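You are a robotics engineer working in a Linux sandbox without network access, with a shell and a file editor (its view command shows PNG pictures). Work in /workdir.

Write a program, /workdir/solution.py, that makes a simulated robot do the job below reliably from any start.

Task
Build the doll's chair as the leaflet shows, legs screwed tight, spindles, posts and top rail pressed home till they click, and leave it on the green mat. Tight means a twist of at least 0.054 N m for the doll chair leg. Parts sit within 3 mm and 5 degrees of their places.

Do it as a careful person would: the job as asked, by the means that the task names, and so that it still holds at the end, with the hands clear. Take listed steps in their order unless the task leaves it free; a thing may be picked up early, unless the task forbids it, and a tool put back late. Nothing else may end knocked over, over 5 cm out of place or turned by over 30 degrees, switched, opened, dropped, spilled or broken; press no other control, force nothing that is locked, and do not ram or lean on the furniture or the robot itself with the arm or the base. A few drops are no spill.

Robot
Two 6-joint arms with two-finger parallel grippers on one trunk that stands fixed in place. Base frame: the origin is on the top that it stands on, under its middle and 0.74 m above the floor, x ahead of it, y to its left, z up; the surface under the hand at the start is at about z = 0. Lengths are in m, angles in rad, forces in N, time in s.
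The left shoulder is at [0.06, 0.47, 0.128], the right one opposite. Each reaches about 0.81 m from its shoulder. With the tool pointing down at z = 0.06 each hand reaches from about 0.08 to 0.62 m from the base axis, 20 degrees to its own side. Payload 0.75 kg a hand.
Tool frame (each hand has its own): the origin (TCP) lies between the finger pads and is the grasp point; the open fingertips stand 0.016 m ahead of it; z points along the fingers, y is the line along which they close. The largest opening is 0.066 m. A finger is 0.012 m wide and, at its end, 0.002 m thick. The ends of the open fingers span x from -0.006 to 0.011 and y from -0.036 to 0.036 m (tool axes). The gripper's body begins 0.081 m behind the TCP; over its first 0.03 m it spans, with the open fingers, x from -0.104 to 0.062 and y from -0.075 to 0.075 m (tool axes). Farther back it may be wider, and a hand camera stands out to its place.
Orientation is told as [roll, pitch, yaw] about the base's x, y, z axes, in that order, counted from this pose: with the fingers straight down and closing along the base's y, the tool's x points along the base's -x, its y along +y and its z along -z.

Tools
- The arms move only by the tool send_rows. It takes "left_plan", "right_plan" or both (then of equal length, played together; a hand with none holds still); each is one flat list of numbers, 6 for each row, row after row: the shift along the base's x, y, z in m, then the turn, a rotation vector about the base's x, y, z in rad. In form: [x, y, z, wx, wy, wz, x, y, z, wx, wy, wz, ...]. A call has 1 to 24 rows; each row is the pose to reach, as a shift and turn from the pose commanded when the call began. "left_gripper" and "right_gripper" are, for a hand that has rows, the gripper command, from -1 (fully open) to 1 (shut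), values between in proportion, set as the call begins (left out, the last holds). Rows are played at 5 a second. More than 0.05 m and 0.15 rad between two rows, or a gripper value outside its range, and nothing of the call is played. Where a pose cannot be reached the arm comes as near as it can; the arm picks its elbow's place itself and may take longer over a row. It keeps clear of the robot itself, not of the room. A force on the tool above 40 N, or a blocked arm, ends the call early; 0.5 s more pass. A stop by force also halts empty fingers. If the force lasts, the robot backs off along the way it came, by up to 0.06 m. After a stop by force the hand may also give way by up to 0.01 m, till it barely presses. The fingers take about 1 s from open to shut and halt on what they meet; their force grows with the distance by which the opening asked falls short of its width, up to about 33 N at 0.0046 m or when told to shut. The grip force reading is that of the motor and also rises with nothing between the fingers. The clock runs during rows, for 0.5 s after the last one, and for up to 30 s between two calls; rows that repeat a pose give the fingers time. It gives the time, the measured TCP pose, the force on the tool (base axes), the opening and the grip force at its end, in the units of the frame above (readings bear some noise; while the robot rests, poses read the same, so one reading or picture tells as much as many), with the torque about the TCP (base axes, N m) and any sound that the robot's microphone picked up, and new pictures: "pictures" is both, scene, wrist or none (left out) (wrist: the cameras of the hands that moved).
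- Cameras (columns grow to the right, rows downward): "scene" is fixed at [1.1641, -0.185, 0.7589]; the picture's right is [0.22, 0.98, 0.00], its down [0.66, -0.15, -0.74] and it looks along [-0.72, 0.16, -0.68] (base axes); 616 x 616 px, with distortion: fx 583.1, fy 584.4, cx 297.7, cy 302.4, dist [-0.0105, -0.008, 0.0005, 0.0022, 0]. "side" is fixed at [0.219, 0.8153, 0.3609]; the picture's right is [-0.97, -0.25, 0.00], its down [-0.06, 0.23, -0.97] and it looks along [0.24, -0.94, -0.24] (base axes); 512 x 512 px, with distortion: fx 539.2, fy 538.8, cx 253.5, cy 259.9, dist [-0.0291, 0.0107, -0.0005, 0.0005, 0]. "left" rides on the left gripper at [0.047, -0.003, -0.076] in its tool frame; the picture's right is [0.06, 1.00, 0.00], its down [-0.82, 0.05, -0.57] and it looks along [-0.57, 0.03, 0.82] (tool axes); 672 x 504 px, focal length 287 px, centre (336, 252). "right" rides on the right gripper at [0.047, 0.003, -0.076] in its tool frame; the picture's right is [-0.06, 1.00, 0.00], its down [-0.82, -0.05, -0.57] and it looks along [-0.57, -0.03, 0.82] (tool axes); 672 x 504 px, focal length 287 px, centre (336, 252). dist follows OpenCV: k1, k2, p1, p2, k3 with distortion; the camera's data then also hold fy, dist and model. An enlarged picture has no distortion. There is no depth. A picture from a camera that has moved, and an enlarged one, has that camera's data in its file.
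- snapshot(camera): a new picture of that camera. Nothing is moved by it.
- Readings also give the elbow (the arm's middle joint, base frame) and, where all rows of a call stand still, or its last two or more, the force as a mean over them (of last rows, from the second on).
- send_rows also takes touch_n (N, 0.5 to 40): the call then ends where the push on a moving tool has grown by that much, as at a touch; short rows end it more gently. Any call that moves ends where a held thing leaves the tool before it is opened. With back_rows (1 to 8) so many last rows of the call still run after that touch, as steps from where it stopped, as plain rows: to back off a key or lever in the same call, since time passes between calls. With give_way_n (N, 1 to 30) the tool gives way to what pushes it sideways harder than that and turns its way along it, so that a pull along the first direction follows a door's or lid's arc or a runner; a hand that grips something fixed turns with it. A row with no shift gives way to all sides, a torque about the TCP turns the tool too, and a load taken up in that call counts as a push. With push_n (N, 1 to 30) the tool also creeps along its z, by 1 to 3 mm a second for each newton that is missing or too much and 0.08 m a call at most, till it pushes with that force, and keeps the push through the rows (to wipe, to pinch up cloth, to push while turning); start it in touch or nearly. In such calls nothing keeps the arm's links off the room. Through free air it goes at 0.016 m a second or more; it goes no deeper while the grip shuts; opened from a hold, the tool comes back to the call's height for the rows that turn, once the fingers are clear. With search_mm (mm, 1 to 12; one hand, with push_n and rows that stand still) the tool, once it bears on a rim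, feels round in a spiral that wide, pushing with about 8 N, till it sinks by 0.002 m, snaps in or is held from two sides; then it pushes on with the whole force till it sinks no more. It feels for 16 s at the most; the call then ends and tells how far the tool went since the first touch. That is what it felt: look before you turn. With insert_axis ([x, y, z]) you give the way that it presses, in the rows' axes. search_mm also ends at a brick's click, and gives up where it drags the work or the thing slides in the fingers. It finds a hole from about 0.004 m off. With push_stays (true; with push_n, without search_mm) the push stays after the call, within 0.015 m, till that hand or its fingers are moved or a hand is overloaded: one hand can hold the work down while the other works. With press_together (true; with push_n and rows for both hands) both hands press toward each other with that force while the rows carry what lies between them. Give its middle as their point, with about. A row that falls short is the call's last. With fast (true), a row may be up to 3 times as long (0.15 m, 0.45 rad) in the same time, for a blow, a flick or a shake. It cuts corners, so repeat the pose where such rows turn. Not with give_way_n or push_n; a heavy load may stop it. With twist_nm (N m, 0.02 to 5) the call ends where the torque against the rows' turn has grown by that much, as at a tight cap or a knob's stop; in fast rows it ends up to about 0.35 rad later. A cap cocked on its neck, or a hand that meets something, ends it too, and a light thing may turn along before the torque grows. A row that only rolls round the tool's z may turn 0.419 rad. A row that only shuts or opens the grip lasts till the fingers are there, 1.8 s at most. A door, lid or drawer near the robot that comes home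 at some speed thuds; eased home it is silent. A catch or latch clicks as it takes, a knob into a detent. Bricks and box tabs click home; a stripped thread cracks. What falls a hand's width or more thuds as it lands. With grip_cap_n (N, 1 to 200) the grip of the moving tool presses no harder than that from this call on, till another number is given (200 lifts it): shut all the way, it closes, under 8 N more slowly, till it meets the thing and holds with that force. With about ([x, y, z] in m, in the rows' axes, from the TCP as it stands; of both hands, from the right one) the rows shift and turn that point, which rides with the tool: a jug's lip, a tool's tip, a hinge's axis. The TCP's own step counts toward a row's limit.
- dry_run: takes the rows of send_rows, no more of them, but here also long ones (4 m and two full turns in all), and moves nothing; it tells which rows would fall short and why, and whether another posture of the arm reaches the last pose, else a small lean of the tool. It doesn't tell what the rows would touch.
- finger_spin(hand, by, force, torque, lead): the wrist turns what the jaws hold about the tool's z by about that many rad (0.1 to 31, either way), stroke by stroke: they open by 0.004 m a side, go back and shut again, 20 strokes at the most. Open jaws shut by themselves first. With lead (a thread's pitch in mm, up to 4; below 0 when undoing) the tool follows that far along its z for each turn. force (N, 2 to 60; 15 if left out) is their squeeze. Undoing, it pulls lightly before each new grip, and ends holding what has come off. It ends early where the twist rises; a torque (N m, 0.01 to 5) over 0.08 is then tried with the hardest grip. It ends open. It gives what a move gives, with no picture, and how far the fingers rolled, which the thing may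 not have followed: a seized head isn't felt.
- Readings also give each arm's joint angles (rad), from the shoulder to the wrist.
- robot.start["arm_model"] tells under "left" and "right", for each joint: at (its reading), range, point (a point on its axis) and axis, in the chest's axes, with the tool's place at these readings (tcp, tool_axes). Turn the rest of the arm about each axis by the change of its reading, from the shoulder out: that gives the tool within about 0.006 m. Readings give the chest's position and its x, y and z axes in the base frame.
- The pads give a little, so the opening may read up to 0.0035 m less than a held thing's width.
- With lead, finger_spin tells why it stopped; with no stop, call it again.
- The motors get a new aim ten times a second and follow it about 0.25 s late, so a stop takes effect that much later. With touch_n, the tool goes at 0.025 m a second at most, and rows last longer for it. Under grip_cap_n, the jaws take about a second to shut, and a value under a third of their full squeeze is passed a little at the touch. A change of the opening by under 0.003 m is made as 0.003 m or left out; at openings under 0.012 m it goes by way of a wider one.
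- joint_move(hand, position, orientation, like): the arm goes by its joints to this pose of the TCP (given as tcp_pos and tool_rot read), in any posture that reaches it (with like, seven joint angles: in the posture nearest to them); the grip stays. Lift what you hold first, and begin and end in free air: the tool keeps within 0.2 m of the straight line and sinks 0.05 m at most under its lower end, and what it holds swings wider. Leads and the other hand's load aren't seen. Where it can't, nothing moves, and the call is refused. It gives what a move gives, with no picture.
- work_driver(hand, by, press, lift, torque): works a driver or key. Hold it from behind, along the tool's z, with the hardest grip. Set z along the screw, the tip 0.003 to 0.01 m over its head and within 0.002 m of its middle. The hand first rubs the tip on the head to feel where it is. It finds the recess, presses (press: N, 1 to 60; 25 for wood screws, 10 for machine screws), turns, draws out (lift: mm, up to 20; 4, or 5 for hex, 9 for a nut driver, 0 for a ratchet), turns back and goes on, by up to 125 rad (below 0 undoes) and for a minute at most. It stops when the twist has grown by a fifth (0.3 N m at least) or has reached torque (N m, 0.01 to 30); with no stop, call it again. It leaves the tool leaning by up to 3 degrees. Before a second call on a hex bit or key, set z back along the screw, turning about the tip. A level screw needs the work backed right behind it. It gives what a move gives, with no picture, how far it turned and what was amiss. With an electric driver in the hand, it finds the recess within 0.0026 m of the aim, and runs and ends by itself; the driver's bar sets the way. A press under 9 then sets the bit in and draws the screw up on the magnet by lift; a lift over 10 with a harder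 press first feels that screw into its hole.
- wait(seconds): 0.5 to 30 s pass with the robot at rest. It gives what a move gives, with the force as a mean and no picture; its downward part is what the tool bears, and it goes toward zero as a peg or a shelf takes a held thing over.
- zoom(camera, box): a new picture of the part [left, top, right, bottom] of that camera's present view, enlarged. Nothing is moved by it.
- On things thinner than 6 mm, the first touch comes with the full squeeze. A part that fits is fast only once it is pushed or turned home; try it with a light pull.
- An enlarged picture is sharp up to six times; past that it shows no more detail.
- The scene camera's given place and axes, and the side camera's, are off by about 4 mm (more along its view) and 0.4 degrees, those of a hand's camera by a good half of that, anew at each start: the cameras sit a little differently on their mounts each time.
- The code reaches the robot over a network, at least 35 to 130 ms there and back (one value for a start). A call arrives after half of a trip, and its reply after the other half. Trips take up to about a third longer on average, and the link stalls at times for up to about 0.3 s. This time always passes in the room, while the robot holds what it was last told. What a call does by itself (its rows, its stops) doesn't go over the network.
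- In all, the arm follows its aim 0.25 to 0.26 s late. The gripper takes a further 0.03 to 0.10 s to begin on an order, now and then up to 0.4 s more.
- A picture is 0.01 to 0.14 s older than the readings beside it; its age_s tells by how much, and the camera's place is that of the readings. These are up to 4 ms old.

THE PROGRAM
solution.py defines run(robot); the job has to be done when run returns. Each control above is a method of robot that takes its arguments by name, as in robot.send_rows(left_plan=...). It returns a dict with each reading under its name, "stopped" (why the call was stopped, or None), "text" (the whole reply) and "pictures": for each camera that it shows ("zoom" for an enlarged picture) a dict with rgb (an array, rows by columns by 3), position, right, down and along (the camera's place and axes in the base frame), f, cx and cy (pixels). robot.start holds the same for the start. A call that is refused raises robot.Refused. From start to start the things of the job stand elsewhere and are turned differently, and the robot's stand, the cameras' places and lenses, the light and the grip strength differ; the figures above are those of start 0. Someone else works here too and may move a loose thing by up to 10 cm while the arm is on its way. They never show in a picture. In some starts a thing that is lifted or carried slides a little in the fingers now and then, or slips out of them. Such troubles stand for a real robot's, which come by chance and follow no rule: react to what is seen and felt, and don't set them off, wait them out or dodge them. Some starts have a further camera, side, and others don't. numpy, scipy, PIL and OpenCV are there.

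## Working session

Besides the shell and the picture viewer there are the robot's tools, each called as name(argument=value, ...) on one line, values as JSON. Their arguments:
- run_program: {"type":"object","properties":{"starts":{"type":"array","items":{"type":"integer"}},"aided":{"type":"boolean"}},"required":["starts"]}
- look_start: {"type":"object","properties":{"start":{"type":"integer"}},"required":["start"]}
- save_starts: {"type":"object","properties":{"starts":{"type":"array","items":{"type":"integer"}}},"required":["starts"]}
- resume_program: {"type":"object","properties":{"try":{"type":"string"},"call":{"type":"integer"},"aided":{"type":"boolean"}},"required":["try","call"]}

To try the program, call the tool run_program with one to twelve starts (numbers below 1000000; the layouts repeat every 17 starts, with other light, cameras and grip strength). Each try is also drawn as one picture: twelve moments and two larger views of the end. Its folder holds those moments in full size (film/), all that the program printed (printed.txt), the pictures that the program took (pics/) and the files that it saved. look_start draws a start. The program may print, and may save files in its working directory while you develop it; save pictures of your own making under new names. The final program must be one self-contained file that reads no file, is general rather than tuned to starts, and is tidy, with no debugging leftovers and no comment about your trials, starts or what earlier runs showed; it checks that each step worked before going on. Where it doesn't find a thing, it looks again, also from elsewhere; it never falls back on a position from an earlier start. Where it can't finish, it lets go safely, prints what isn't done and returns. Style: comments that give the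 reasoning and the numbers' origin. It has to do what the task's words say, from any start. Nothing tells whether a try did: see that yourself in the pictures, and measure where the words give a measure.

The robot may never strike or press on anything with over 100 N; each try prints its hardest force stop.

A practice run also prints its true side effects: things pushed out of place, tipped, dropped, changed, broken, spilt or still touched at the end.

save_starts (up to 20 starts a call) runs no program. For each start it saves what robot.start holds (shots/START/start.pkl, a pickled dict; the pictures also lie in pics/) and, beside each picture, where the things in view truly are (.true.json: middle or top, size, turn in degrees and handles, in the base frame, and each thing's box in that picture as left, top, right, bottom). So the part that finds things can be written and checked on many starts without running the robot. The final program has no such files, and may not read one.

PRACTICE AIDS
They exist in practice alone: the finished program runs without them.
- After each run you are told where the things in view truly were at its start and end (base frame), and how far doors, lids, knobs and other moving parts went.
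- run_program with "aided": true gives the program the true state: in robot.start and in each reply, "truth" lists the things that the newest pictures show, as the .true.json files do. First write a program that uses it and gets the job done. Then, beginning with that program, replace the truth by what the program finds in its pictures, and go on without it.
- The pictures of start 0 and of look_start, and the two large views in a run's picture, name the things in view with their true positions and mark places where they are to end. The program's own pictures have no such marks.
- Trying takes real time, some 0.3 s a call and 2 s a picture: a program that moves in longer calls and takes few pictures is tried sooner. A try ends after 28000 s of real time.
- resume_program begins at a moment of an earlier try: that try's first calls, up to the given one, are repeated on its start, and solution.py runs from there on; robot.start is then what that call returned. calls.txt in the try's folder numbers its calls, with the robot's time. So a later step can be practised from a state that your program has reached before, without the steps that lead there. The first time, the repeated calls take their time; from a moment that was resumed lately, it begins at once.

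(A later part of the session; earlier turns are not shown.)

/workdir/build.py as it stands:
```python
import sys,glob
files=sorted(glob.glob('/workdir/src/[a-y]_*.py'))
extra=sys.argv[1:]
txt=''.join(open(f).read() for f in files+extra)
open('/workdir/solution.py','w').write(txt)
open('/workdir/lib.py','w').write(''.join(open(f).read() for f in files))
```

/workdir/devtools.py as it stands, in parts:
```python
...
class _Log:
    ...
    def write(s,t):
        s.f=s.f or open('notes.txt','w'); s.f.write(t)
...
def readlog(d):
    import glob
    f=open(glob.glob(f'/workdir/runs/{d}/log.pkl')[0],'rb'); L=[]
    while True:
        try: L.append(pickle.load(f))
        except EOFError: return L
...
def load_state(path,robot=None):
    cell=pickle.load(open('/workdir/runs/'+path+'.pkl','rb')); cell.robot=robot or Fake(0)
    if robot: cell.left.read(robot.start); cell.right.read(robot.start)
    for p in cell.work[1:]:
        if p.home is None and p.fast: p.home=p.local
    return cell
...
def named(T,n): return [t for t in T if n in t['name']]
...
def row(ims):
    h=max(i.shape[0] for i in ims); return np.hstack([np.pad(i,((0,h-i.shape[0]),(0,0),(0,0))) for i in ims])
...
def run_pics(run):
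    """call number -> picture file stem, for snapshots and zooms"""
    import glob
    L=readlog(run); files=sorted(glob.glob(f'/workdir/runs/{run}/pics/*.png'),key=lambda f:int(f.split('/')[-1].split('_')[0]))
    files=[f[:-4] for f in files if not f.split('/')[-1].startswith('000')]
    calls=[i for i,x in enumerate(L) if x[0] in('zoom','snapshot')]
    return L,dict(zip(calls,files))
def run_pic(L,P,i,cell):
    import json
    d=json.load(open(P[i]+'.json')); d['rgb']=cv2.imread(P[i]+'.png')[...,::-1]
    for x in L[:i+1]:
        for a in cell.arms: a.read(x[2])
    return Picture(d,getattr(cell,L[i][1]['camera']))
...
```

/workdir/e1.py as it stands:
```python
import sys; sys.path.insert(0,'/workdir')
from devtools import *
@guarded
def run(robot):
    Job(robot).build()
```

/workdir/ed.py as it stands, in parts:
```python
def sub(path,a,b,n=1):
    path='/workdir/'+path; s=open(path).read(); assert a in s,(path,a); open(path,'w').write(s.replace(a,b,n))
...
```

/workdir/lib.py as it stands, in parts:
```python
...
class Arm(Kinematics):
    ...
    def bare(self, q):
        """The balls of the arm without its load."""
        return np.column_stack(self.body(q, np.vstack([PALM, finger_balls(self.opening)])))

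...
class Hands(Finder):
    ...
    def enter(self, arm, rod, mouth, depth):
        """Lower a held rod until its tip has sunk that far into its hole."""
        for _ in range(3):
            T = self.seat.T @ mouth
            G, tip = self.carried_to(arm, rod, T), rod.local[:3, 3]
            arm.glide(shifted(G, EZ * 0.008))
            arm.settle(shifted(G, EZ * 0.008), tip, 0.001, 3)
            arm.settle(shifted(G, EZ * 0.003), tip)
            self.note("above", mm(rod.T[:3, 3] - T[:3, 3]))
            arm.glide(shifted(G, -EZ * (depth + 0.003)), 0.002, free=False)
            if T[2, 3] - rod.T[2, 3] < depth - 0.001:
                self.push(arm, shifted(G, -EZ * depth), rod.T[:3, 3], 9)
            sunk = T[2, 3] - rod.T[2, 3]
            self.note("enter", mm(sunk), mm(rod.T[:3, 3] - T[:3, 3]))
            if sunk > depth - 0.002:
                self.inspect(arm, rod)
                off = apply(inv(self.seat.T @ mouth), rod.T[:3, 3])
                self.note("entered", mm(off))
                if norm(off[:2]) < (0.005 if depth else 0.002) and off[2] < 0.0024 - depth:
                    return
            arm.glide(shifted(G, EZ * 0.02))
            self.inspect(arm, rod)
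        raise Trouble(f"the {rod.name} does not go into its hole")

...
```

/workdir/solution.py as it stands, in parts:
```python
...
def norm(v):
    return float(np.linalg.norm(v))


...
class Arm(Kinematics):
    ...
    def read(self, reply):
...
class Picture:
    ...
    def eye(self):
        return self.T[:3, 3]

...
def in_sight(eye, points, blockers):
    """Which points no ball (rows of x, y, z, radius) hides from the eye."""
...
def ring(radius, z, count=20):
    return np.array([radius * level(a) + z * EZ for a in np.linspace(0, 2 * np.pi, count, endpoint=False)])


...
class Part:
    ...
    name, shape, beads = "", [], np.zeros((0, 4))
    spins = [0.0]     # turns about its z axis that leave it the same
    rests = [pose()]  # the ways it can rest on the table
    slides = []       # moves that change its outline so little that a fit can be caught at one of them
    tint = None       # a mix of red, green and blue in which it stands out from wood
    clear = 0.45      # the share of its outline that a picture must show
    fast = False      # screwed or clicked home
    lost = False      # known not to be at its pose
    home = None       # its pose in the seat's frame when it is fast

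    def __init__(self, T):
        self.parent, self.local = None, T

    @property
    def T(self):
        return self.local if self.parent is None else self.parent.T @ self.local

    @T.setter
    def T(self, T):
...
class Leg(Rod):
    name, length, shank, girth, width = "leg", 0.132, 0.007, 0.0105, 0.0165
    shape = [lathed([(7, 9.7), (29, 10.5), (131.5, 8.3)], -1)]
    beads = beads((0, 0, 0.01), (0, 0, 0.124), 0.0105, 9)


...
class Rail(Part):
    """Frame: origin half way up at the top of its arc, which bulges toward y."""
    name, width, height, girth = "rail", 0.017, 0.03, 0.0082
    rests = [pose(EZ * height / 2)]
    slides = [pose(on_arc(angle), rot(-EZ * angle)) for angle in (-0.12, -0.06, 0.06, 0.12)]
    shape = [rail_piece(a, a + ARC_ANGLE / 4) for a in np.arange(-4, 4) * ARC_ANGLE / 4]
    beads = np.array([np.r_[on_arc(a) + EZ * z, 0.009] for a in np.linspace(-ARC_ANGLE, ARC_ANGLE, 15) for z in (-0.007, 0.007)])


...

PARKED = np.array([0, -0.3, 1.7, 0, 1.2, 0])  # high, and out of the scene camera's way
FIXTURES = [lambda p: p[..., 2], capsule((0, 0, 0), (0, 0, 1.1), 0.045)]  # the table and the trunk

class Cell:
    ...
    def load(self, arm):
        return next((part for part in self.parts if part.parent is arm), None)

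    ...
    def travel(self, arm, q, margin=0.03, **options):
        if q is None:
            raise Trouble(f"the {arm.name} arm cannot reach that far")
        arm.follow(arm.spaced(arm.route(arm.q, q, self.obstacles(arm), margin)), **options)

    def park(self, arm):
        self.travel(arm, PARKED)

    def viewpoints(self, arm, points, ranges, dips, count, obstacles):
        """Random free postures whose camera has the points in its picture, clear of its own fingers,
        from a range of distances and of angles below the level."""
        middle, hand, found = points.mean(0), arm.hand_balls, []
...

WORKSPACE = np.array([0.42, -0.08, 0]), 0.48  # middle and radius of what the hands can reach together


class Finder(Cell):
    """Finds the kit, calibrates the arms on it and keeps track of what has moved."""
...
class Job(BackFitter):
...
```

```bash
cd /workdir; cat ed.py; cat > /tmp/p1.py <<'E'
import sys; sys.path.insert(0,'/workdir')
from ed import *
sub('i_cell', '''PARKED = np.array([0, -0.3, 1.7, 0, 1.2, 0])  # high, and out of the scene camera's way
''', '''PARKED = np.array([0, -0.3, 1.7, 0, 1.2, 0])  # high above the table
WORKSPACE = np.array([0.42, -0.08, 0]), 0.48  # middle and radius of what the hands can reach together
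''')
sub('i_find', '''WORKSPACE = np.array([0.42, -0.08, 0]), 0.48  # middle and radius of what the hands can reach together


''', '')
sub('i_cell', '''    def park(self, arm):
        self.travel(arm, PARKED)
''', '''    def park(self, arm):
        """Raise an arm, turned as far outward as it takes to clear the scene camera's view."""
        table = WORKSPACE[0] + np.vstack([ring(radius, 0.05) for radius in (0.1, 0.2, 0.3)])
        postures = [np.r_[np.sign(arm.shoulder[1]) * angle, PARKED[1:]] for angle in np.arange(0, 1.7, 0.4)]
        self.travel(arm, max(postures, key=lambda q: in_sight(self.scene.lens.eye, table, arm.bare(q)).mean() - 0.02 * abs(q[0])))
''')
sub('f_parts', '''    home = None       # its pose in the seat's frame when it is fast
''', '''    home = None       # its pose in the seat's frame when it is fast
    doubt = 0.002     # how far beside its hole it may seem to be when it is in, along x and y
''')
sub('f_parts', '''    name, length, shank, girth, width = "leg", 0.132, 0.007, 0.0105, 0.0165
''', '''    name, length, shank, girth, width, doubt = "leg", 0.132, 0.007, 0.0105, 0.0165, 0.005
''')
sub('f_parts', '''    name, width, height, girth = "rail", 0.017, 0.03, 0.0082
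''', '''    name, width, height, girth, doubt = "rail", 0.017, 0.03, 0.0082, (0.012, 0.005)
''')
sub('j_skills', '''if norm(off[:2]) < (0.005 if depth else 0.002) and off[2] < 0.0024 - depth:''', '''if norm(off[:2] / rod.doubt) < 1 and off[2] < 0.0024 - depth:''')
E
python3 /tmp/p1.py; python3 build.py; cp old/solution_041.py solution.py; cat > t21.py <<'E'
from devtools import *
import glob
for d in sorted(glob.glob('runs/04[012]_*')):
    try: st=pickle.load(open(d+'/log.pkl','rb'))[2]
    except Exception as e: continue
    class R: start=st
    c=Job(R); got=[]
    c.travel=lambda arm,q: got.append(round(q[0],1))
    c.park(c.left); c.park(c.right); print(d[5:],c.scene.lens.eye.round(2),got, st['pictures']['side']['position'] if 'side' in st['pictures'] else '')
E
python3 t21.py; cat t18.py
```

```text
def sub(path,a,b,n=1):
    path='/workdir/'+path; s=open(path).read(); assert a in s,(path,a); open(path,'w').write(s.replace(a,b,n))
def cut(path,a,b,new):
    """replace from the start of a up to (not including) b; b None = end of file"""
    path='/workdir/'+path; s=open(path).read(); i=s.index(a); j=len(s) if b is None else s.index(b,i+1)
    open(path,'w').write(s[:i]+new+s[j:])
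040_start18 [0.48 0.73 0.61] [0.0, 0.0] [ 1.3344 -0.1673  0.3791]
040_start19 [ 1.   -0.48  0.73] [0.0, 0.0] [0.1696 0.7808 0.4014]
040_start22 [ 1.12 -0.1   0.77] [0.0, 0.0] [0.1307 0.7781 0.3591]
040_start24 [ 1.16 -0.13  0.77] [0.0, 0.0] [0.2943 0.8057 0.4813]
040_start25 [ 1.22 -0.33  0.67] [0.0, 0.0] [0.1249 0.798  0.3396]
040_start26 [-0.23  0.25  0.94] [0.0, 0.0] [0.2282 0.8544 0.3347]
040_start28 [ 1.25 -0.18  0.63] [0.0, 0.0] [0.2081 0.78   0.4198]
040_start29 [0.45 0.61 0.79] [0.0, 0.0] [-1.0233  0.4271  0.6595]
040_start31 [ 1.14 -0.12  0.77] [0.0, 0.0] [0.1796 0.7801 0.4728]
042_start1000 [ 1.2  -0.31  0.63] [0.0, 0.0] [ 0.1625 -0.8518  0.4987]
042_start1003 [ 0.99 -0.13  0.93] [0.0, 0.0] [ 1.3296 -0.2141  0.4371]
042_start34 [ 1.22 -0.06  0.7 ] [0.0, 0.0] [0.0348 1.0956 0.5125]
042_start35 [ 1.22 -0.25  0.63] [0.0, 0.0] [-0.5808  0.4236  0.6209]
042_start37 [ 1.11 -0.19  0.82] [0.0, 0.0] [0.35   1.1704 0.448 ]
042_start39 [ 1.19 -0.2   0.66] [0.0, 0.0] [0.4859 1.1504 0.5695]
042_start42 [0.02 1.25 1.13] [0.0, 0.0] [1.3479 0.0049 0.4874]
from devtools import *
run='040_start18'; L,P=run_pics(run); c=load_state(run+'/x0873'); rod=[p for p in c.parts if p.lost][0]
pics=[run_pic(L,P,i,c) for i in (874,875,876)]
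for p in pics[:2]:
    t=time.time(); p.blockers=c.blockers([rod,c.leaflet])
    for T in search(p,c.shape_of([rod]),rod.rests,*WORKSPACE,0.008):
        ray=p.eye-T[:3,3]; T=shifted(T,ray*c.floor(T[:3,3])/ray[2])
        T2,q=c.fit([rod],T,sliding(T,.008,.06),[p]); print(p.owner.name,mm(apply(T2,EZ*.062)),T2[:3,2].round(2),q.round(2),round(c.share_in_view([rod],T,p),2))
    print(time.time()-t)Traceback (most recent call last):
  File "/tmp/p1.py", line 3, in <module>
    sub('i_cell', '''PARKED = np.array([0, -0.3, 1.7, 0, 1.2, 0])  # high, and out of the scene camera's way
    ~~~^^^^^^^^^^^^^^^^^^^^^^^^^^^^^^^^^^^^^^^^^^^^^^^^^^^^^^^^^^^^^^^^^^^^^^^^^^^^^^^^^^^^^^^^^^^^^^^^^^^^^
    ''', '''PARKED = np.array([0, -0.3, 1.7, 0, 1.2, 0])  # high above the table
    ^^^^^^^^^^^^^^^^^^^^^^^^^^^^^^^^^^^^^^^^^^^^^^^^^^^^^^^^^^^^^^^^^^^^^^^^^^^^
    WORKSPACE = np.array([0.42, -0.08, 0]), 0.48  # middle and radius of what the hands can reach together
    ^^^^^^^^^^^^^^^^^^^^^^^^^^^^^^^^^^^^^^^^^^^^^^^^^^^^^^^^^^^^^^^^^^^^^^^^^^^^^^^^^^^^^^^^^^^^^^^^^^^^^^
    ''')
    ^^^^
  File "/workdir/ed.py", line 2, in sub
    path='/workdir/'+path; s=open(path).read(); assert a in s,(path,a); open(path,'w').write(s.replace(a,b,n))
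                             ~~~~^^^^^^
FileNotFoundError: [Errno 2] No such file or directory: '/workdir/i_cell'
```

```bash
cd /workdir; cat > ed.py <<'E'
def _p(path): return '/workdir/'+path if '.' in path else f'/workdir/src/{path}.py'
def sub(path,a,b,n=1):
    path=_p(path); s=open(path).read(); assert a in s,(path,a); open(path,'w').write(s.replace(a,b,n))
def cut(path,a,b,new):
    """replace from the start of a up to (not including) b; b None = end of file"""
    path=_p(path); s=open(path).read(); i=s.index(a); j=len(s) if b is None else s.index(b,i+1)
    open(path,'w').write(s[:i]+new+s[j:])
E
python3 /tmp/p1.py; python3 build.py; cp old/solution_041.py solution.py; python3 t21.py | cut -c1-60
```

```text
040_start18 [0.48 0.73 0.61] [0.8, -0.0] [ 1.3344 -0.1673  0
040_start19 [ 1.   -0.48  0.73] [0.0, -0.0] [0.1696 0.7808 0
040_start22 [ 1.12 -0.1   0.77] [0.0, -0.0] [0.1307 0.7781 0
040_start24 [ 1.16 -0.13  0.77] [0.0, -0.0] [0.2943 0.8057 0
040_start25 [ 1.22 -0.33  0.67] [0.0, -0.0] [0.1249 0.798  0
040_start26 [-0.23  0.25  0.94] [0.0, -0.0] [0.2282 0.8544 0
040_start28 [ 1.25 -0.18  0.63] [0.0, -0.0] [0.2081 0.78   0
040_start29 [0.45 0.61 0.79] [0.4, -0.0] [-1.0233  0.4271  0
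040_start31 [ 1.14 -0.12  0.77] [0.0, -0.0] [0.1796 0.7801 0
042_start1000 [ 1.2  -0.31  0.63] [0.0, -0.0] [ 0.1625 -0.85
042_start1003 [ 0.99 -0.13  0.93] [0.0, -0.0] [ 1.3296 -0.21
042_start34 [ 1.22 -0.06  0.7 ] [0.0, -0.0] [0.0348 1.0956 0
042_start35 [ 1.22 -0.25  0.63] [0.0, -0.0] [-0.5808  0.4236
042_start37 [ 1.11 -0.19  0.82] [0.0, -0.0] [0.35   1.1704 0
042_start39 [ 1.19 -0.2   0.66] [0.0, -0.0] [0.4859 1.1504 0
042_start42 [0.02 1.25 1.13] [1.2, -0.0] [1.3479 0.0049 0.48
```

```bash
cd /workdir; cat > t22.py <<'E'
from devtools import *
for run in ('042_start1000','042_start1003'):
    D=pickle.load(open(f'runs/{run}/drops.pkl','rb'))
    for r in D:
        key={'leg':'chair leg','spindle':'thin'}.get(r['kind'],r['kind'])
        ts=[t for t in named(r['truth'][0],key) if t.get('tilt',0)>10 or key=='rail']
        print(run[4:],r['kind'],r['state'],r['pics'],r['at'][:3,3].round(2),[(t['centre'],t['yaw'],t.get('tilt')) for t in ts])
run='042_start1000'; L,P=run_pics(run); D=pickle.load(open(f'runs/{run}/drops.pkl','rb')); r=D[-1]; c=load_state(run+'/'+r['state'])
ims=[]
for i in r['pics']:
    p=run_pic(L,P,i,c); im=p.rgb; b=cv2.GaussianBlur(im,(0,0),0.8); ch=b.max(2)-b.min(2)
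    ims.append(np.vstack([im[...,::-1],np.dstack([np.clip(ch*3,0,255)]*3)]).astype(np.uint8))
cv2.imwrite('view/a.png',row(ims))
E
rm -f view/a.png; python3 t22.py
```

```text
start1000 leg d0094 [95, 97, 100] [ 0.47 -0.15  0.06] [([0.71, -0.213, 0.074], 144.0, 180), ([0.637, -0.161, 0.074], 144.0, 180), ([0.666, -0.274, 0.074], 144.0, 180), ([0.515, -0.216, 0.022], -106.0, 82)]
start1000 leg d0114 [115, 117, 120] [ 0.57 -0.22  0.12] [([0.71, -0.213, 0.074], 144.0, 180), ([0.637, -0.161, 0.074], 144.0, 180), ([0.548, -0.242, 0.035], 140.0, 100), ([0.515, -0.216, 0.022], -106.0, 82)]
start1000 spindle d0139 [140, 142, 145] [0.43 0.16 0.11] [([0.406, 0.135, 0.019], 128.0, 91)]
start1000 spindle d0164 [165, 167, 170] [0.37 0.09 0.08] [([0.384, 0.152, 0.02], -44.0, 93), ([0.398, 0.145, 0.018], -55.0, 99)]
start1000 spindle d0187 [188, 190, 193] [0.39 0.05 0.14] [([0.384, 0.152, 0.02], -44.0, 93), ([0.398, 0.145, 0.018], -55.0, 99), ([0.338, 0.091, 0.021], 58.0, 87)]
start1000 spindle d0209 [210, 212, 215] [0.31 0.19 0.06] [([0.384, 0.152, 0.02], -44.0, 93), ([0.398, 0.145, 0.018], -55.0, 99), ([0.338, 0.091, 0.021], 58.0, 87), ([0.252, 0.144, 0.021], -37.0, 91)]
start1000 spindle d0232 [233, 235, 239] [0.36 0.16 0.07] [([0.384, 0.152, 0.02], -44.0, 93), ([0.398, 0.145, 0.018], -55.0, 99), ([0.323, 0.23, 0.011], -135.0, 91), ([0.338, 0.091, 0.021], 58.0, 87), ([0.252, 0.144, 0.021], -37.0, 91)]
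start1000 post d0256 [257, 260, 264] [ 0.38 -0.    0.17] [([0.321, 0.072, 0.022], -137.0, 86)]
start1000 post d0282 [283, 285, 288] [0.4  0.22 0.11] [([0.321, 0.072, 0.022], -137.0, 86), ([0.398, 0.154, 0.031], 9.0, 74)]
start1000 rail d0305 [306, 308, 311] [ 0.4  -0.01  0.3 ] [([0.392, -0.01, 0.042], 48.0, 0)]
start1003 leg d0092 [93, 96, 100] [ 0.55 -0.2   0.05] [([0.743, -0.251, 0.074], 139.0, 180), ([0.675, -0.192, 0.074], 139.0, 180), ([0.694, -0.308, 0.074], 139.0, 180), ([0.589, -0.227, 0.024], 47.0, 90)]
start1003 leg d0116 [117, 119, 122] [ 0.61 -0.23  0.05] [([0.743, -0.251, 0.074], 139.0, 180), ([0.675, -0.192, 0.074], 139.0, 180), ([0.592, -0.258, 0.043], 129.0, 92), ([0.589, -0.226, 0.024], 45.0, 90)]
start1003 spindle d0139 [140, 142, 145] [0.32 0.1  0.17] [([0.382, 0.153, 0.016], -34.0, 84)]
start1003 spindle d0161 [162, 164, 167] [0.41 0.06 0.14] [([0.495, 0.151, 0.005], -163.0, 91), ([0.374, 0.158, 0.016], 157.0, 84)]
start1003 spindle d0185 [186, 188, 191] [ 0.39 -0.01  0.17] [([0.442, 0.089, 0.008], 154.0, 94), ([0.495, 0.151, 0.005], -163.0, 91), ([0.374, 0.158, 0.016], 157.0, 84)]
start1003 spindle d0208 [209, 212, 216] [0.39 0.01 0.16] [([0.442, 0.089, 0.008], 154.0, 94), ([0.495, 0.151, 0.005], -163.0, 91), ([0.374, 0.158, 0.016], 157.0, 84), ([0.316, -0.002, 0.005], 130.0, 91)]
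start1003 spindle d0233 [234, 236, 239] [0.3  0.11 0.09] [([0.448, 0.086, 0.008], 149.0, 94), ([0.495, 0.151, 0.005], -163.0, 91), ([0.39, 0.061, 0.005], 126.0, 91), ([0.376, 0.157, 0.016], 170.0, 84), ([0.32, -0.008, 0.005], 129.0, 91)]
start1003 post d0257 [258, 260, 263] [0.25 0.02 0.15] [([0.311, 0.059, 0.014], -45.0, 88)]
start1003 post d0280 [281, 283, 286] [ 0.39 -0.02  0.19] [([0.435, 0.084, 0.01], 149.0, 94), ([0.311, 0.059, 0.014], -45.0, 88)]
start1003 rail d0324 [325, 327, 330] [0.36 0.   0.26] [([0.365, 0.044, 0.017], 58.0, 5)]
```

View /workdir/view/a.png

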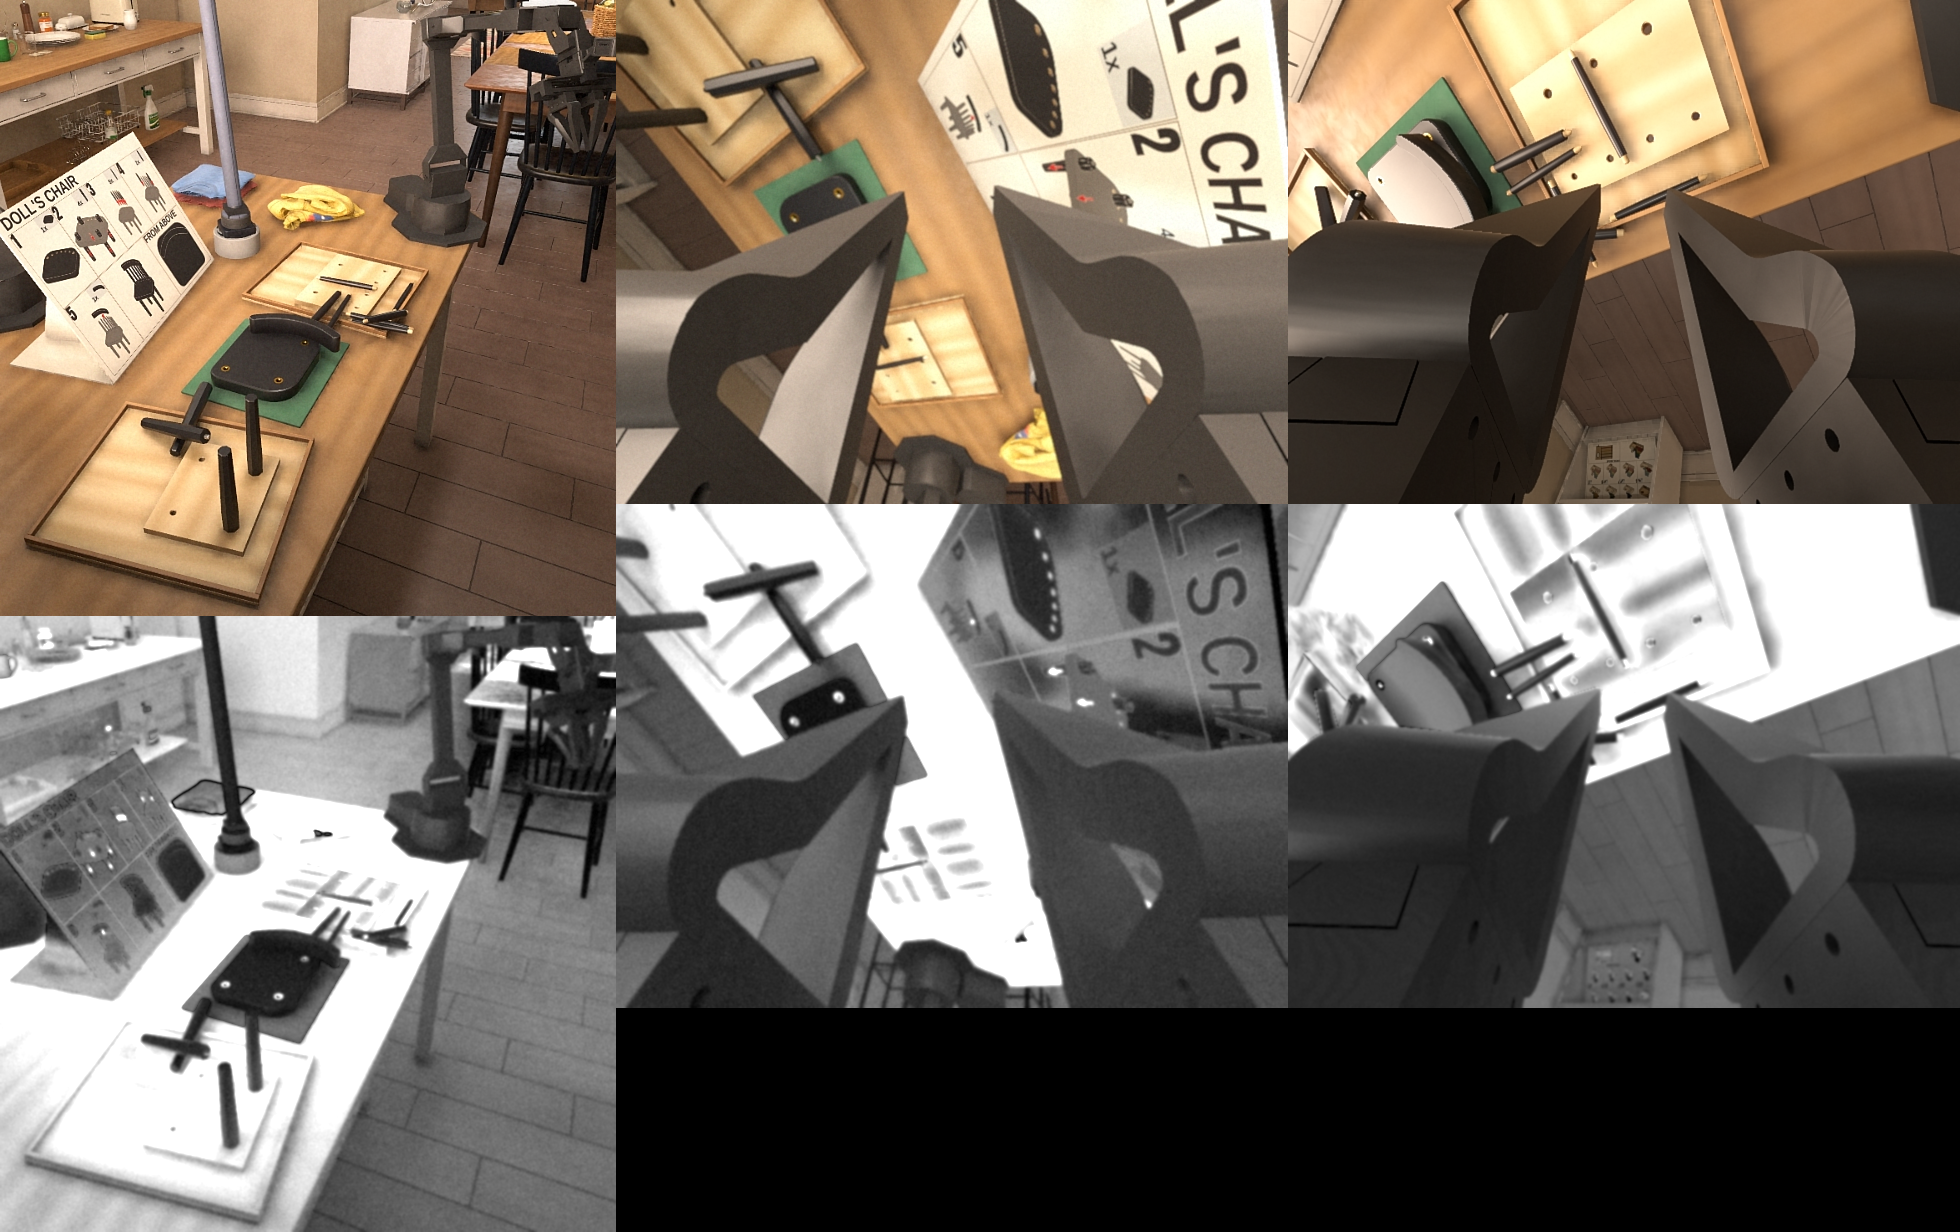

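```bash
cd /workdir; python3 build.py && cp e1.py solution.py
```

```text
(no output)
```

run_program(starts=[42,43,44,45,46,47,48,49,50,51,52,53], aided=true)

```text
start 42: the program ran to its end; ended at 1884 s after 1295 calls; force stops 0; side effects: none; picture: runs/043_start42/film.png
truly, at the start (base frame, m): green mat top [0.462, -0.083, 0.005], turned -46.0 degrees; doll chair seat middle [0.462, -0.083, 0.016], turned -46.0 degrees; doll chair leg middle [0.756, -0.258, 0.074], turned 143.0 degrees; doll chair leg middle [0.684, -0.204, 0.074], turned 143.0 degrees; doll chair leg middle [0.711, -0.318, 0.074], turned 143.0 degrees; doll chair leg middle [0.639, -0.264, 0.074], turned 143.0 degrees; corner post middle [0.23, 0.086, 0.069], turned 129.0 degrees; thin spindle middle [0.309, 0.131, 0.069], turned 129.0 degrees; thin spindle middle [0.278, 0.17, 0.069], turned 129.0 degrees; thin spindle middle [0.192, 0.133, 0.069], turned 129.0 degrees; thin spindle middle [0.247, 0.209, 0.069], turned 129.0 degrees; thin spindle middle [0.216, 0.248, 0.069], turned 129.0 degrees; corner post middle [0.155, 0.18, 0.069], turned 129.0 degrees; top rail middle [0.621, -0.362, 0.021], turned 143.0 degrees; leaflet middle [0.177, -0.286, 0.133], turned 142.0 degrees; spindle tray middle [0.208, 0.146, 0.008], turned 129.0 degrees
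truly, at the end (base frame, m): green mat top [0.46, -0.084, 0.005], turned -46.0 degrees; doll chair seat middle [0.431, -0.058, 0.141], turned 38.0 degrees; doll chair leg middle [0.506, -0.06, 0.071], turned 67.0 degrees; doll chair leg middle [0.415, -0.132, 0.071], turned 39.0 degrees; doll chair leg middle [0.365, -0.059, 0.071], turned -51.0 degrees; doll chair leg middle [0.447, 0.005, 0.071], turned -141.0 degrees; corner post middle [0.459, 0.01, 0.205], turned 157.0 degrees; thin spindle middle [0.397, -0.015, 0.205], turned 140.0 degrees; thin spindle middle [0.369, -0.048, 0.205], turned 140.0 degrees; thin spindle middle [0.435, 0.004, 0.205], turned 166.0 degrees; thin spindle middle [0.415, -0.004, 0.205], turned 139.0 degrees; thin spindle middle [0.382, -0.03, 0.205], turned 140.0 degrees; corner post middle [0.358, -0.07, 0.205], turned 132.0 degrees; top rail middle [0.404, -0.024, 0.273], turned 38.0 degrees; leaflet middle [0.177, -0.286, 0.133], turned 142.0 degrees; leg tray middle [0.633, -0.309, 0.008], turned 143.0 degrees
The chair is built and stands on the mat.

start 43: the simulator could not run this start; take another

start 44: the program ran to its end; ended at 2007 s after 1320 calls; force stops 0; side effects: none; picture: runs/043_start44/film.png
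truly, at the start (base frame, m): green mat top [0.485, -0.085, 0.005], turned -157.0 degrees; doll chair seat middle [0.485, -0.085, 0.016], turned -157.0 degrees; doll chair leg middle [0.776, -0.278, 0.074], turned 145.0 degrees; doll chair leg middle [0.702, -0.227, 0.074], turned 145.0 degrees; doll chair leg middle [0.734, -0.34, 0.074], turned 145.0 degrees; doll chair leg middle [0.66, -0.288, 0.074], turned 145.0 degrees; corner post middle [0.293, 0.046, 0.069], turned 135.0 degrees; thin spindle middle [0.368, 0.099, 0.069], turned 135.0 degrees; thin spindle middle [0.332, 0.134, 0.069], turned 135.0 degrees; thin spindle middle [0.251, 0.088, 0.069], turned 135.0 degrees; thin spindle middle [0.297, 0.17, 0.069], turned 135.0 degrees; thin spindle middle [0.262, 0.205, 0.069], turned 135.0 degrees; corner post middle [0.209, 0.131, 0.069], turned 135.0 degrees; top rail middle [0.632, -0.381, 0.021], turned 122.0 degrees; leaflet middle [0.225, -0.294, 0.133], turned 137.0 degrees; spindle tray middle [0.265, 0.102, 0.008], turned 135.0 degrees
truly, at the end (base frame, m): green mat top [0.483, -0.086, 0.005], turned -157.0 degrees; doll chair seat middle [0.472, -0.065, 0.141], turned 45.0 degrees; doll chair leg middle [0.465, -0.14, 0.071], turned 46.0 degrees; doll chair leg middle [0.407, -0.074, 0.071], turned -40.0 degrees; doll chair leg middle [0.481, 0.0, 0.071], turned 57.0 degrees; doll chair leg middle [0.547, -0.058, 0.071], turned 63.0 degrees; corner post middle [0.492, 0.006, 0.205], turned 175.0 degrees; thin spindle middle [0.469, -0.002, 0.205], turned 154.0 degrees; thin spindle middle [0.434, -0.026, 0.205], turned 154.0 degrees; thin spindle middle [0.45, -0.013, 0.205], turned 147.0 degrees; thin spindle middle [0.42, -0.043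, 0.205], turned 146.0 degrees; thin spindle middle [0.41, -0.062, 0.205], turned 155.0 degrees; corner post middle [0.402, -0.085, 0.205], turned -94.0 degrees; top rail middle [0.442, -0.035, 0.273], turned 45.0 degrees; leaflet middle [0.225, -0.294, 0.133], turned 137.0 degrees; leg tray middle [0.659, -0.329, 0.008], turned 145.0 degrees
The chair is built and stands on the mat.

start 45: the simulator could not run this start; take another

start 46: the program ran to its end; ended at 1903 s after 1282 calls; force stops 0; side effects: none; picture: runs/043_start46/film.png
truly, at the start (base frame, m): green mat top [0.445, -0.085, 0.005], turned 39.0 degrees; doll chair seat middle [0.445, -0.085, 0.016], turned 39.0 degrees; doll chair leg middle [0.769, -0.245, 0.074], turned 142.0 degrees; doll chair leg middle [0.698, -0.19, 0.074], turned 142.0 degrees; doll chair leg middle [0.723, -0.304, 0.074], turned 142.0 degrees; doll chair leg middle [0.652, -0.249, 0.074], turned 142.0 degrees; corner post middle [0.238, 0.067, 0.069], turned 134.0 degrees; thin spindle middle [0.313, 0.119, 0.069], turned 134.0 degrees; thin spindle middle [0.278, 0.155, 0.069], turned 134.0 degrees; thin spindle middle [0.196, 0.11, 0.069], turned 134.0 degrees; thin spindle middle [0.243, 0.191, 0.069], turned 134.0 degrees; thin spindle middle [0.208, 0.227, 0.069], turned 134.0 degrees; corner post middle [0.154, 0.153, 0.069], turned 134.0 degrees; top rail middle [0.617, -0.371, 0.021], turned 142.0 degrees; spindle tray middle [0.21, 0.124, 0.008], turned 134.0 degrees; leaflet middle [0.262, -0.337, 0.133], turned 136.0 degrees
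truly, at the end (base frame, m): green mat top [0.443, -0.087, 0.005], turned 38.0 degrees; doll chair seat middle [0.429, -0.068, 0.141], turned 34.0 degrees; doll chair leg middle [0.45, -0.006, 0.071], turned 171.0 degrees; doll chair leg middle [0.503, -0.076, 0.071], turned 33.0 degrees; doll chair leg middle [0.407, -0.14, 0.071], turned 3.0 degrees; doll chair leg middle [0.363, -0.064, 0.071], turned 73.0 degrees; corner post middle [0.462, -0.002, 0.205], turned 170.0 degrees; thin spindle middle [0.398, -0.022, 0.205], turned 142.0 degrees; thin spindle middle [0.368, -0.053, 0.205], turned 158.0 degrees; thin spindle middle [0.437, -0.006, 0.205], turned -174.0 degrees; thin spindle middle [0.417, -0.012, 0.205], turned 143.0 degrees; thin spindle middle [0.382, -0.036, 0.205], turned 144.0 degrees; corner post middle [0.355, -0.074, 0.205], turned -86.0 degrees; top rail middle [0.404, -0.032, 0.273], turned 34.0 degrees; leaflet middle [0.262, -0.337, 0.133], turned 136.0 degrees; leg tray middle [0.648, -0.295, 0.008], turned 142.0 degrees
While fitting a post: the post stands beside its hole
The chair is built and stands on the mat.

start 47: the simulator could not run this start; take another

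start 48: the program ran to its end; ended at 1665 s after 1206 calls; force stops 0; side effects: none; picture: runs/043_start48/film.png
truly, at the start (base frame, m): green mat top [0.424, -0.069, 0.005], turned 136.0 degrees; doll chair seat middle [0.424, -0.069, 0.016], turned 136.0 degrees; doll chair leg middle [0.71, -0.213, 0.074], turned 144.0 degrees; doll chair leg middle [0.637, -0.161, 0.074], turned 144.0 degrees; doll chair leg middle [0.666, -0.274, 0.074], turned 144.0 degrees; doll chair leg middle [0.593, -0.221, 0.074], turned 144.0 degrees; corner post middle [0.254, 0.081, 0.069], turned 132.0 degrees; thin spindle middle [0.331, 0.131, 0.069], turned 132.0 degrees; thin spindle middle [0.297, 0.168, 0.069], turned 132.0 degrees; thin spindle middle [0.214, 0.125, 0.069], turned 132.0 degrees; thin spindle middle [0.263, 0.204, 0.069], turned 132.0 degrees; thin spindle middle [0.229, 0.241, 0.069], turned 132.0 degrees; corner post middle [0.173, 0.169, 0.069], turned 132.0 degrees; top rail middle [0.583, -0.309, 0.021], turned -25.0 degrees; leaflet middle [0.152, -0.264, 0.133], turned 144.0 degrees; spindle tray middle [0.229, 0.139, 0.008], turned 132.0 degrees
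truly, at the end (base frame, m): green mat top [0.423, -0.07, 0.005], turned 136.0 degrees; doll chair seat middle [0.411, -0.05, 0.141], turned 35.0 degrees; doll chair leg middle [0.486, -0.055, 0.071], turned 32.0 degrees; doll chair leg middle [0.43, 0.013, 0.071], turned -130.0 degrees; doll chair leg middle [0.345, -0.047, 0.071], turned -71.0 degrees; doll chair leg middle [0.391, -0.122, 0.071], turned 33.0 degrees; corner post middle [0.442, 0.017, 0.205], turned 167.0 degrees; thin spindle middle [0.379, -0.005, 0.205], turned 125.0 degrees; thin spindle middle [0.349, -0.036, 0.205], turned 129.0 degrees; thin spindle middle [0.418, 0.013, 0.205], turned 155.0 degrees; thin spindle middle [0.397, 0.005, 0.205], turned 137.0 degrees; thin spindle middle [0.363, -0.019, 0.205], turned 135.0 degrees; corner post middle [0.337, -0.057, 0.205], turned 110.0 degrees; top rail middle [0.385, -0.014, 0.273], turned 35.0 degrees; leaflet middle [0.152, -0.264, 0.133], turned 144.0 degrees; leg tray middle [0.624, -0.256, 0.008], turned 144.0 degrees
The chair is built and stands on the mat.

start 49: the program ran to its end; ended at 1757 s after 1256 calls; force stops 0; side effects: none; picture: runs/043_start49/film.png
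truly, at the start (base frame, m): green mat top [0.414, -0.118, 0.005], turned 144.0 degrees; doll chair seat middle [0.414, -0.118, 0.016], turned 144.0 degrees; doll chair leg middle [0.772, -0.289, 0.074], turned 138.0 degrees; doll chair leg middle [0.706, -0.229, 0.074], turned 138.0 degrees; doll chair leg middle [0.722, -0.345, 0.074], turned 138.0 degrees; doll chair leg middle [0.655, -0.284, 0.074], turned 138.0 degrees; corner post middle [0.26, 0.044, 0.069], turned 129.0 degrees; thin spindle middle [0.34, 0.089, 0.069], turned 129.0 degrees; thin spindle middle [0.308, 0.128, 0.069], turned 129.0 degrees; thin spindle middle [0.222, 0.091, 0.069], turned 129.0 degrees; thin spindle middle [0.277, 0.167, 0.069], turned 129.0 degrees; thin spindle middle [0.245, 0.206, 0.069], turned 129.0 degrees; corner post middle [0.185, 0.137, 0.069], turned 129.0 degrees; top rail middle [0.629, -0.381, 0.021], turned 138.0 degrees; leaflet middle [0.219, -0.323, 0.133], turned 142.0 degrees; spindle tray middle [0.238, 0.103, 0.008], turned 129.0 degrees
truly, at the end (base frame, m): green mat top [0.413, -0.117, 0.005], turned 144.0 degrees; doll chair seat middle [0.404, -0.097, 0.141], turned 38.0 degrees; doll chair leg middle [0.42, -0.033, 0.071], turned -172.0 degrees; doll chair leg middle [0.339, -0.098, 0.071], turned -50.0 degrees; doll chair leg middle [0.389, -0.17, 0.071], turned 34.0 degrees; doll chair leg middle [0.48, -0.098, 0.071], turned -33.0 degrees; corner post middle [0.432, -0.029, 0.205], turned 158.0 degrees; thin spindle middle [0.408, -0.034, 0.205], turned 148.0 degrees; thin spindle middle [0.37, -0.053, 0.205], turned 130.0 degrees; thin spindle middle [0.388, -0.042, 0.205], turned 130.0 degrees; thin spindle middle [0.355, -0.068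, 0.205], turned 121.0 degrees; thin spindle middle [0.342, -0.086, 0.205], turned 124.0 degrees; corner post middle [0.332, -0.108, 0.205], turned -112.0 degrees; top rail middle [0.377, -0.063, 0.273], turned 38.0 degrees; leaflet middle [0.219, -0.323, 0.133], turned 142.0 degrees; leg tray middle [0.647, -0.331, 0.008], turned 138.0 degrees
The chair is built and stands on the mat.

start 50: the program ran to its end; ended at 1941 s after 1299 calls; force stops 0; side effects: none; picture: runs/043_start50/film.png
truly, at the start (base frame, m): green mat top [0.439, -0.072, 0.005], turned 35.0 degrees; doll chair seat middle [0.439, -0.072, 0.016], turned 35.0 degrees; doll chair leg middle [0.737, -0.239, 0.074], turned 141.0 degrees; doll chair leg middle [0.667, -0.182, 0.074], turned 141.0 degrees; doll chair leg middle [0.69, -0.297, 0.074], turned 141.0 degrees; doll chair leg middle [0.62, -0.24, 0.074], turned 141.0 degrees; corner post middle [0.233, 0.07, 0.069], turned 132.0 degrees; thin spindle middle [0.309, 0.119, 0.069], turned 132.0 degrees; thin spindle middle [0.276, 0.156, 0.069], turned 132.0 degrees; thin spindle middle [0.192, 0.114, 0.069], turned 132.0 degrees; thin spindle middle [0.242, 0.193, 0.069], turned 132.0 degrees; thin spindle middle [0.208, 0.23, 0.069], turned 132.0 degrees; corner post middle [0.152, 0.158, 0.069], turned 132.0 degrees; top rail middle [0.599, -0.338, 0.021], turned 141.0 degrees; leaflet middle [0.29, -0.344, 0.133], turned 130.0 degrees; spindle tray middle [0.207, 0.128, 0.008], turned 132.0 degrees
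truly, at the end (base frame, m): green mat top [0.435, -0.075, 0.005], turned 35.0 degrees; doll chair seat middle [0.421, -0.057, 0.141], turned 25.0 degrees; doll chair leg middle [0.451, 0.001, 0.071], turned -173.0 degrees; doll chair leg middle [0.494, -0.076, 0.071], turned 5.0 degrees; doll chair leg middle [0.389, -0.125, 0.071], turned -29.0 degrees; doll chair leg middle [0.357, -0.043, 0.071], turned -65.0 degrees; corner post middle [0.464, 0.003, 0.205], turned 151.0 degrees; thin spindle middle [0.398, -0.007, 0.205], turned 134.0 degrees; thin spindle middle [0.38, -0.018, 0.205], turned 133.0 degrees; thin spindle middle [0.439, 0.003, 0.205], turned 169.0 degrees; thin spindle middle [0.363, -0.033, 0.205], turned 135.0 degrees; thin spindle middle [0.418, 0.0, 0.205], turned 134.0 degrees; corner post middle [0.348, -0.052, 0.205], turned -104.0 degrees; top rail middle [0.403, -0.018, 0.273], turned 26.0 degrees; leaflet middle [0.29, -0.344, 0.133], turned 130.0 degrees; leg tray middle [0.616, -0.286, 0.008], turned 141.0 degrees
The chair is built and stands on the mat.

start 51: the program ran to its end; ended at 1757 s after 1212 calls; force stops 0; side effects: none; picture: runs/043_start51/film.png
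truly, at the start (base frame, m): green mat top [0.434, -0.086, 0.005], turned 139.0 degrees; doll chair seat middle [0.434, -0.086, 0.016], turned 139.0 degrees; doll chair leg middle [0.743, -0.251, 0.074], turned 139.0 degrees; doll chair leg middle [0.675, -0.192, 0.074], turned 139.0 degrees; doll chair leg middle [0.694, -0.308, 0.074], turned 139.0 degrees; doll chair leg middle [0.626, -0.249, 0.074], turned 139.0 degrees; corner post middle [0.261, 0.074, 0.069], turned 145.0 degrees; thin spindle middle [0.325, 0.139, 0.069], turned 145.0 degrees; thin spindle middle [0.284, 0.167, 0.069], turned 145.0 degrees; thin spindle middle [0.212, 0.108, 0.069], turned 145.0 degrees; thin spindle middle [0.243, 0.196, 0.069], turned 145.0 degrees; thin spindle middle [0.202, 0.225, 0.069], turned 145.0 degrees; corner post middle [0.163, 0.142, 0.069], turned 145.0 degrees; top rail middle [0.602, -0.345, 0.021], turned 139.0 degrees; leaflet middle [0.189, -0.297, 0.133], turned 144.0 degrees; green mat middle [0.434, -0.086, 0.003], turned 139.0 degrees
truly, at the end (base frame, m): green mat top [0.432, -0.088, 0.005], turned 139.0 degrees; doll chair seat middle [0.415, -0.071, 0.141], turned 26.0 degrees; doll chair leg middle [0.488, -0.088, 0.071], turned 0.0 degrees; doll chair leg middle [0.444, -0.012, 0.071], turned 42.0 degrees; doll chair leg middle [0.351, -0.058, 0.071], turned -57.0 degrees; doll chair leg middle [0.385, -0.139, 0.071], turned 43.0 degrees; corner post middle [0.456, -0.01, 0.205], turned -176.0 degrees; thin spindle middle [0.391, -0.021, 0.205], turned 147.0 degrees; thin spindle middle [0.373, -0.033, 0.205], turned 147.0 degrees; thin spindle middle [0.432, -0.01, 0.205], turned -176.0 degrees; thin spindle middle [0.357, -0.047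, 0.205], turned 146.0 degrees; thin spindle middle [0.41, -0.014, 0.205], turned 168.0 degrees; corner post middle [0.342, -0.067, 0.205], turned -89.0 degrees; top rail middle [0.396, -0.032, 0.273], turned 26.0 degrees; leaflet middle [0.189, -0.297, 0.133], turned 144.0 degrees; leg tray middle [0.62, -0.297, 0.008], turned 139.0 degrees
The chair is built and stands on the mat.

start 52: the program ran to its end; ended at 1840 s after 1318 calls; force stops 0; side effects: none; picture: runs/043_start52/film.png
truly, at the start (base frame, m): green mat top [0.386, -0.073, 0.005], turned -130.0 degrees; doll chair seat middle [0.386, -0.073, 0.016], turned -130.0 degrees; doll chair leg middle [0.732, -0.221, 0.074], turned 150.0 degrees; doll chair leg middle [0.654, -0.175, 0.074], turned 150.0 degrees; doll chair leg middle [0.694, -0.285, 0.074], turned 150.0 degrees; doll chair leg middle [0.616, -0.24, 0.074], turned 150.0 degrees; corner post middle [0.235, 0.073, 0.069], turned 129.0 degrees; thin spindle middle [0.315, 0.117, 0.069], turned 129.0 degrees; thin spindle middle [0.283, 0.156, 0.069], turned 129.0 degrees; thin spindle middle [0.197, 0.12, 0.069], turned 129.0 degrees; thin spindle middle [0.252, 0.195, 0.069], turned 129.0 degrees; thin spindle middle [0.221, 0.235, 0.069], turned 129.0 degrees; corner post middle [0.16, 0.167, 0.069], turned 129.0 degrees; top rail middle [0.61, -0.339, 0.021], turned 150.0 degrees; leaflet middle [0.176, -0.242, 0.133], turned 136.0 degrees; green mat middle [0.386, -0.073, 0.003], turned -130.0 degrees
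truly, at the end (base frame, m): green mat top [0.384, -0.074, 0.005], turned -130.0 degrees; doll chair seat middle [0.373, -0.054, 0.141], turned 30.0 degrees; doll chair leg middle [0.347, -0.125, 0.071], turned 20.0 degrees; doll chair leg middle [0.308, -0.045, 0.071], turned -66.0 degrees; doll chair leg middle [0.399, 0.006, 0.071], turned 42.0 degrees; doll chair leg middle [0.447, -0.067, 0.071], turned 65.0 degrees; corner post middle [0.3, -0.054, 0.205], turned -131.0 degrees; thin spindle middle [0.314, -0.034, 0.205], turned 121.0 degrees; thin spindle middle [0.346, -0.006, 0.205], turned 121.0 degrees; thin spindle middle [0.387, 0.007, 0.205], turned 150.0 degrees; thin spindle middle [0.366, 0.002, 0.205], turned 128.0 degrees; thin spindle middle [0.329, -0.019, 0.205], turned 129.0 degrees; corner post middle [0.411, 0.009, 0.205], turned 10.0 degrees; top rail middle [0.352, -0.017, 0.273], turned 30.0 degrees; leaflet middle [0.176, -0.242, 0.133], turned 136.0 degrees; leg tray middle [0.618, -0.283, 0.008], turned 150.0 degrees
While fitting the top rail: the rail is not to be seen
The chair is built and stands on the mat.

start 53: the simulator could not run this start; take another
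```

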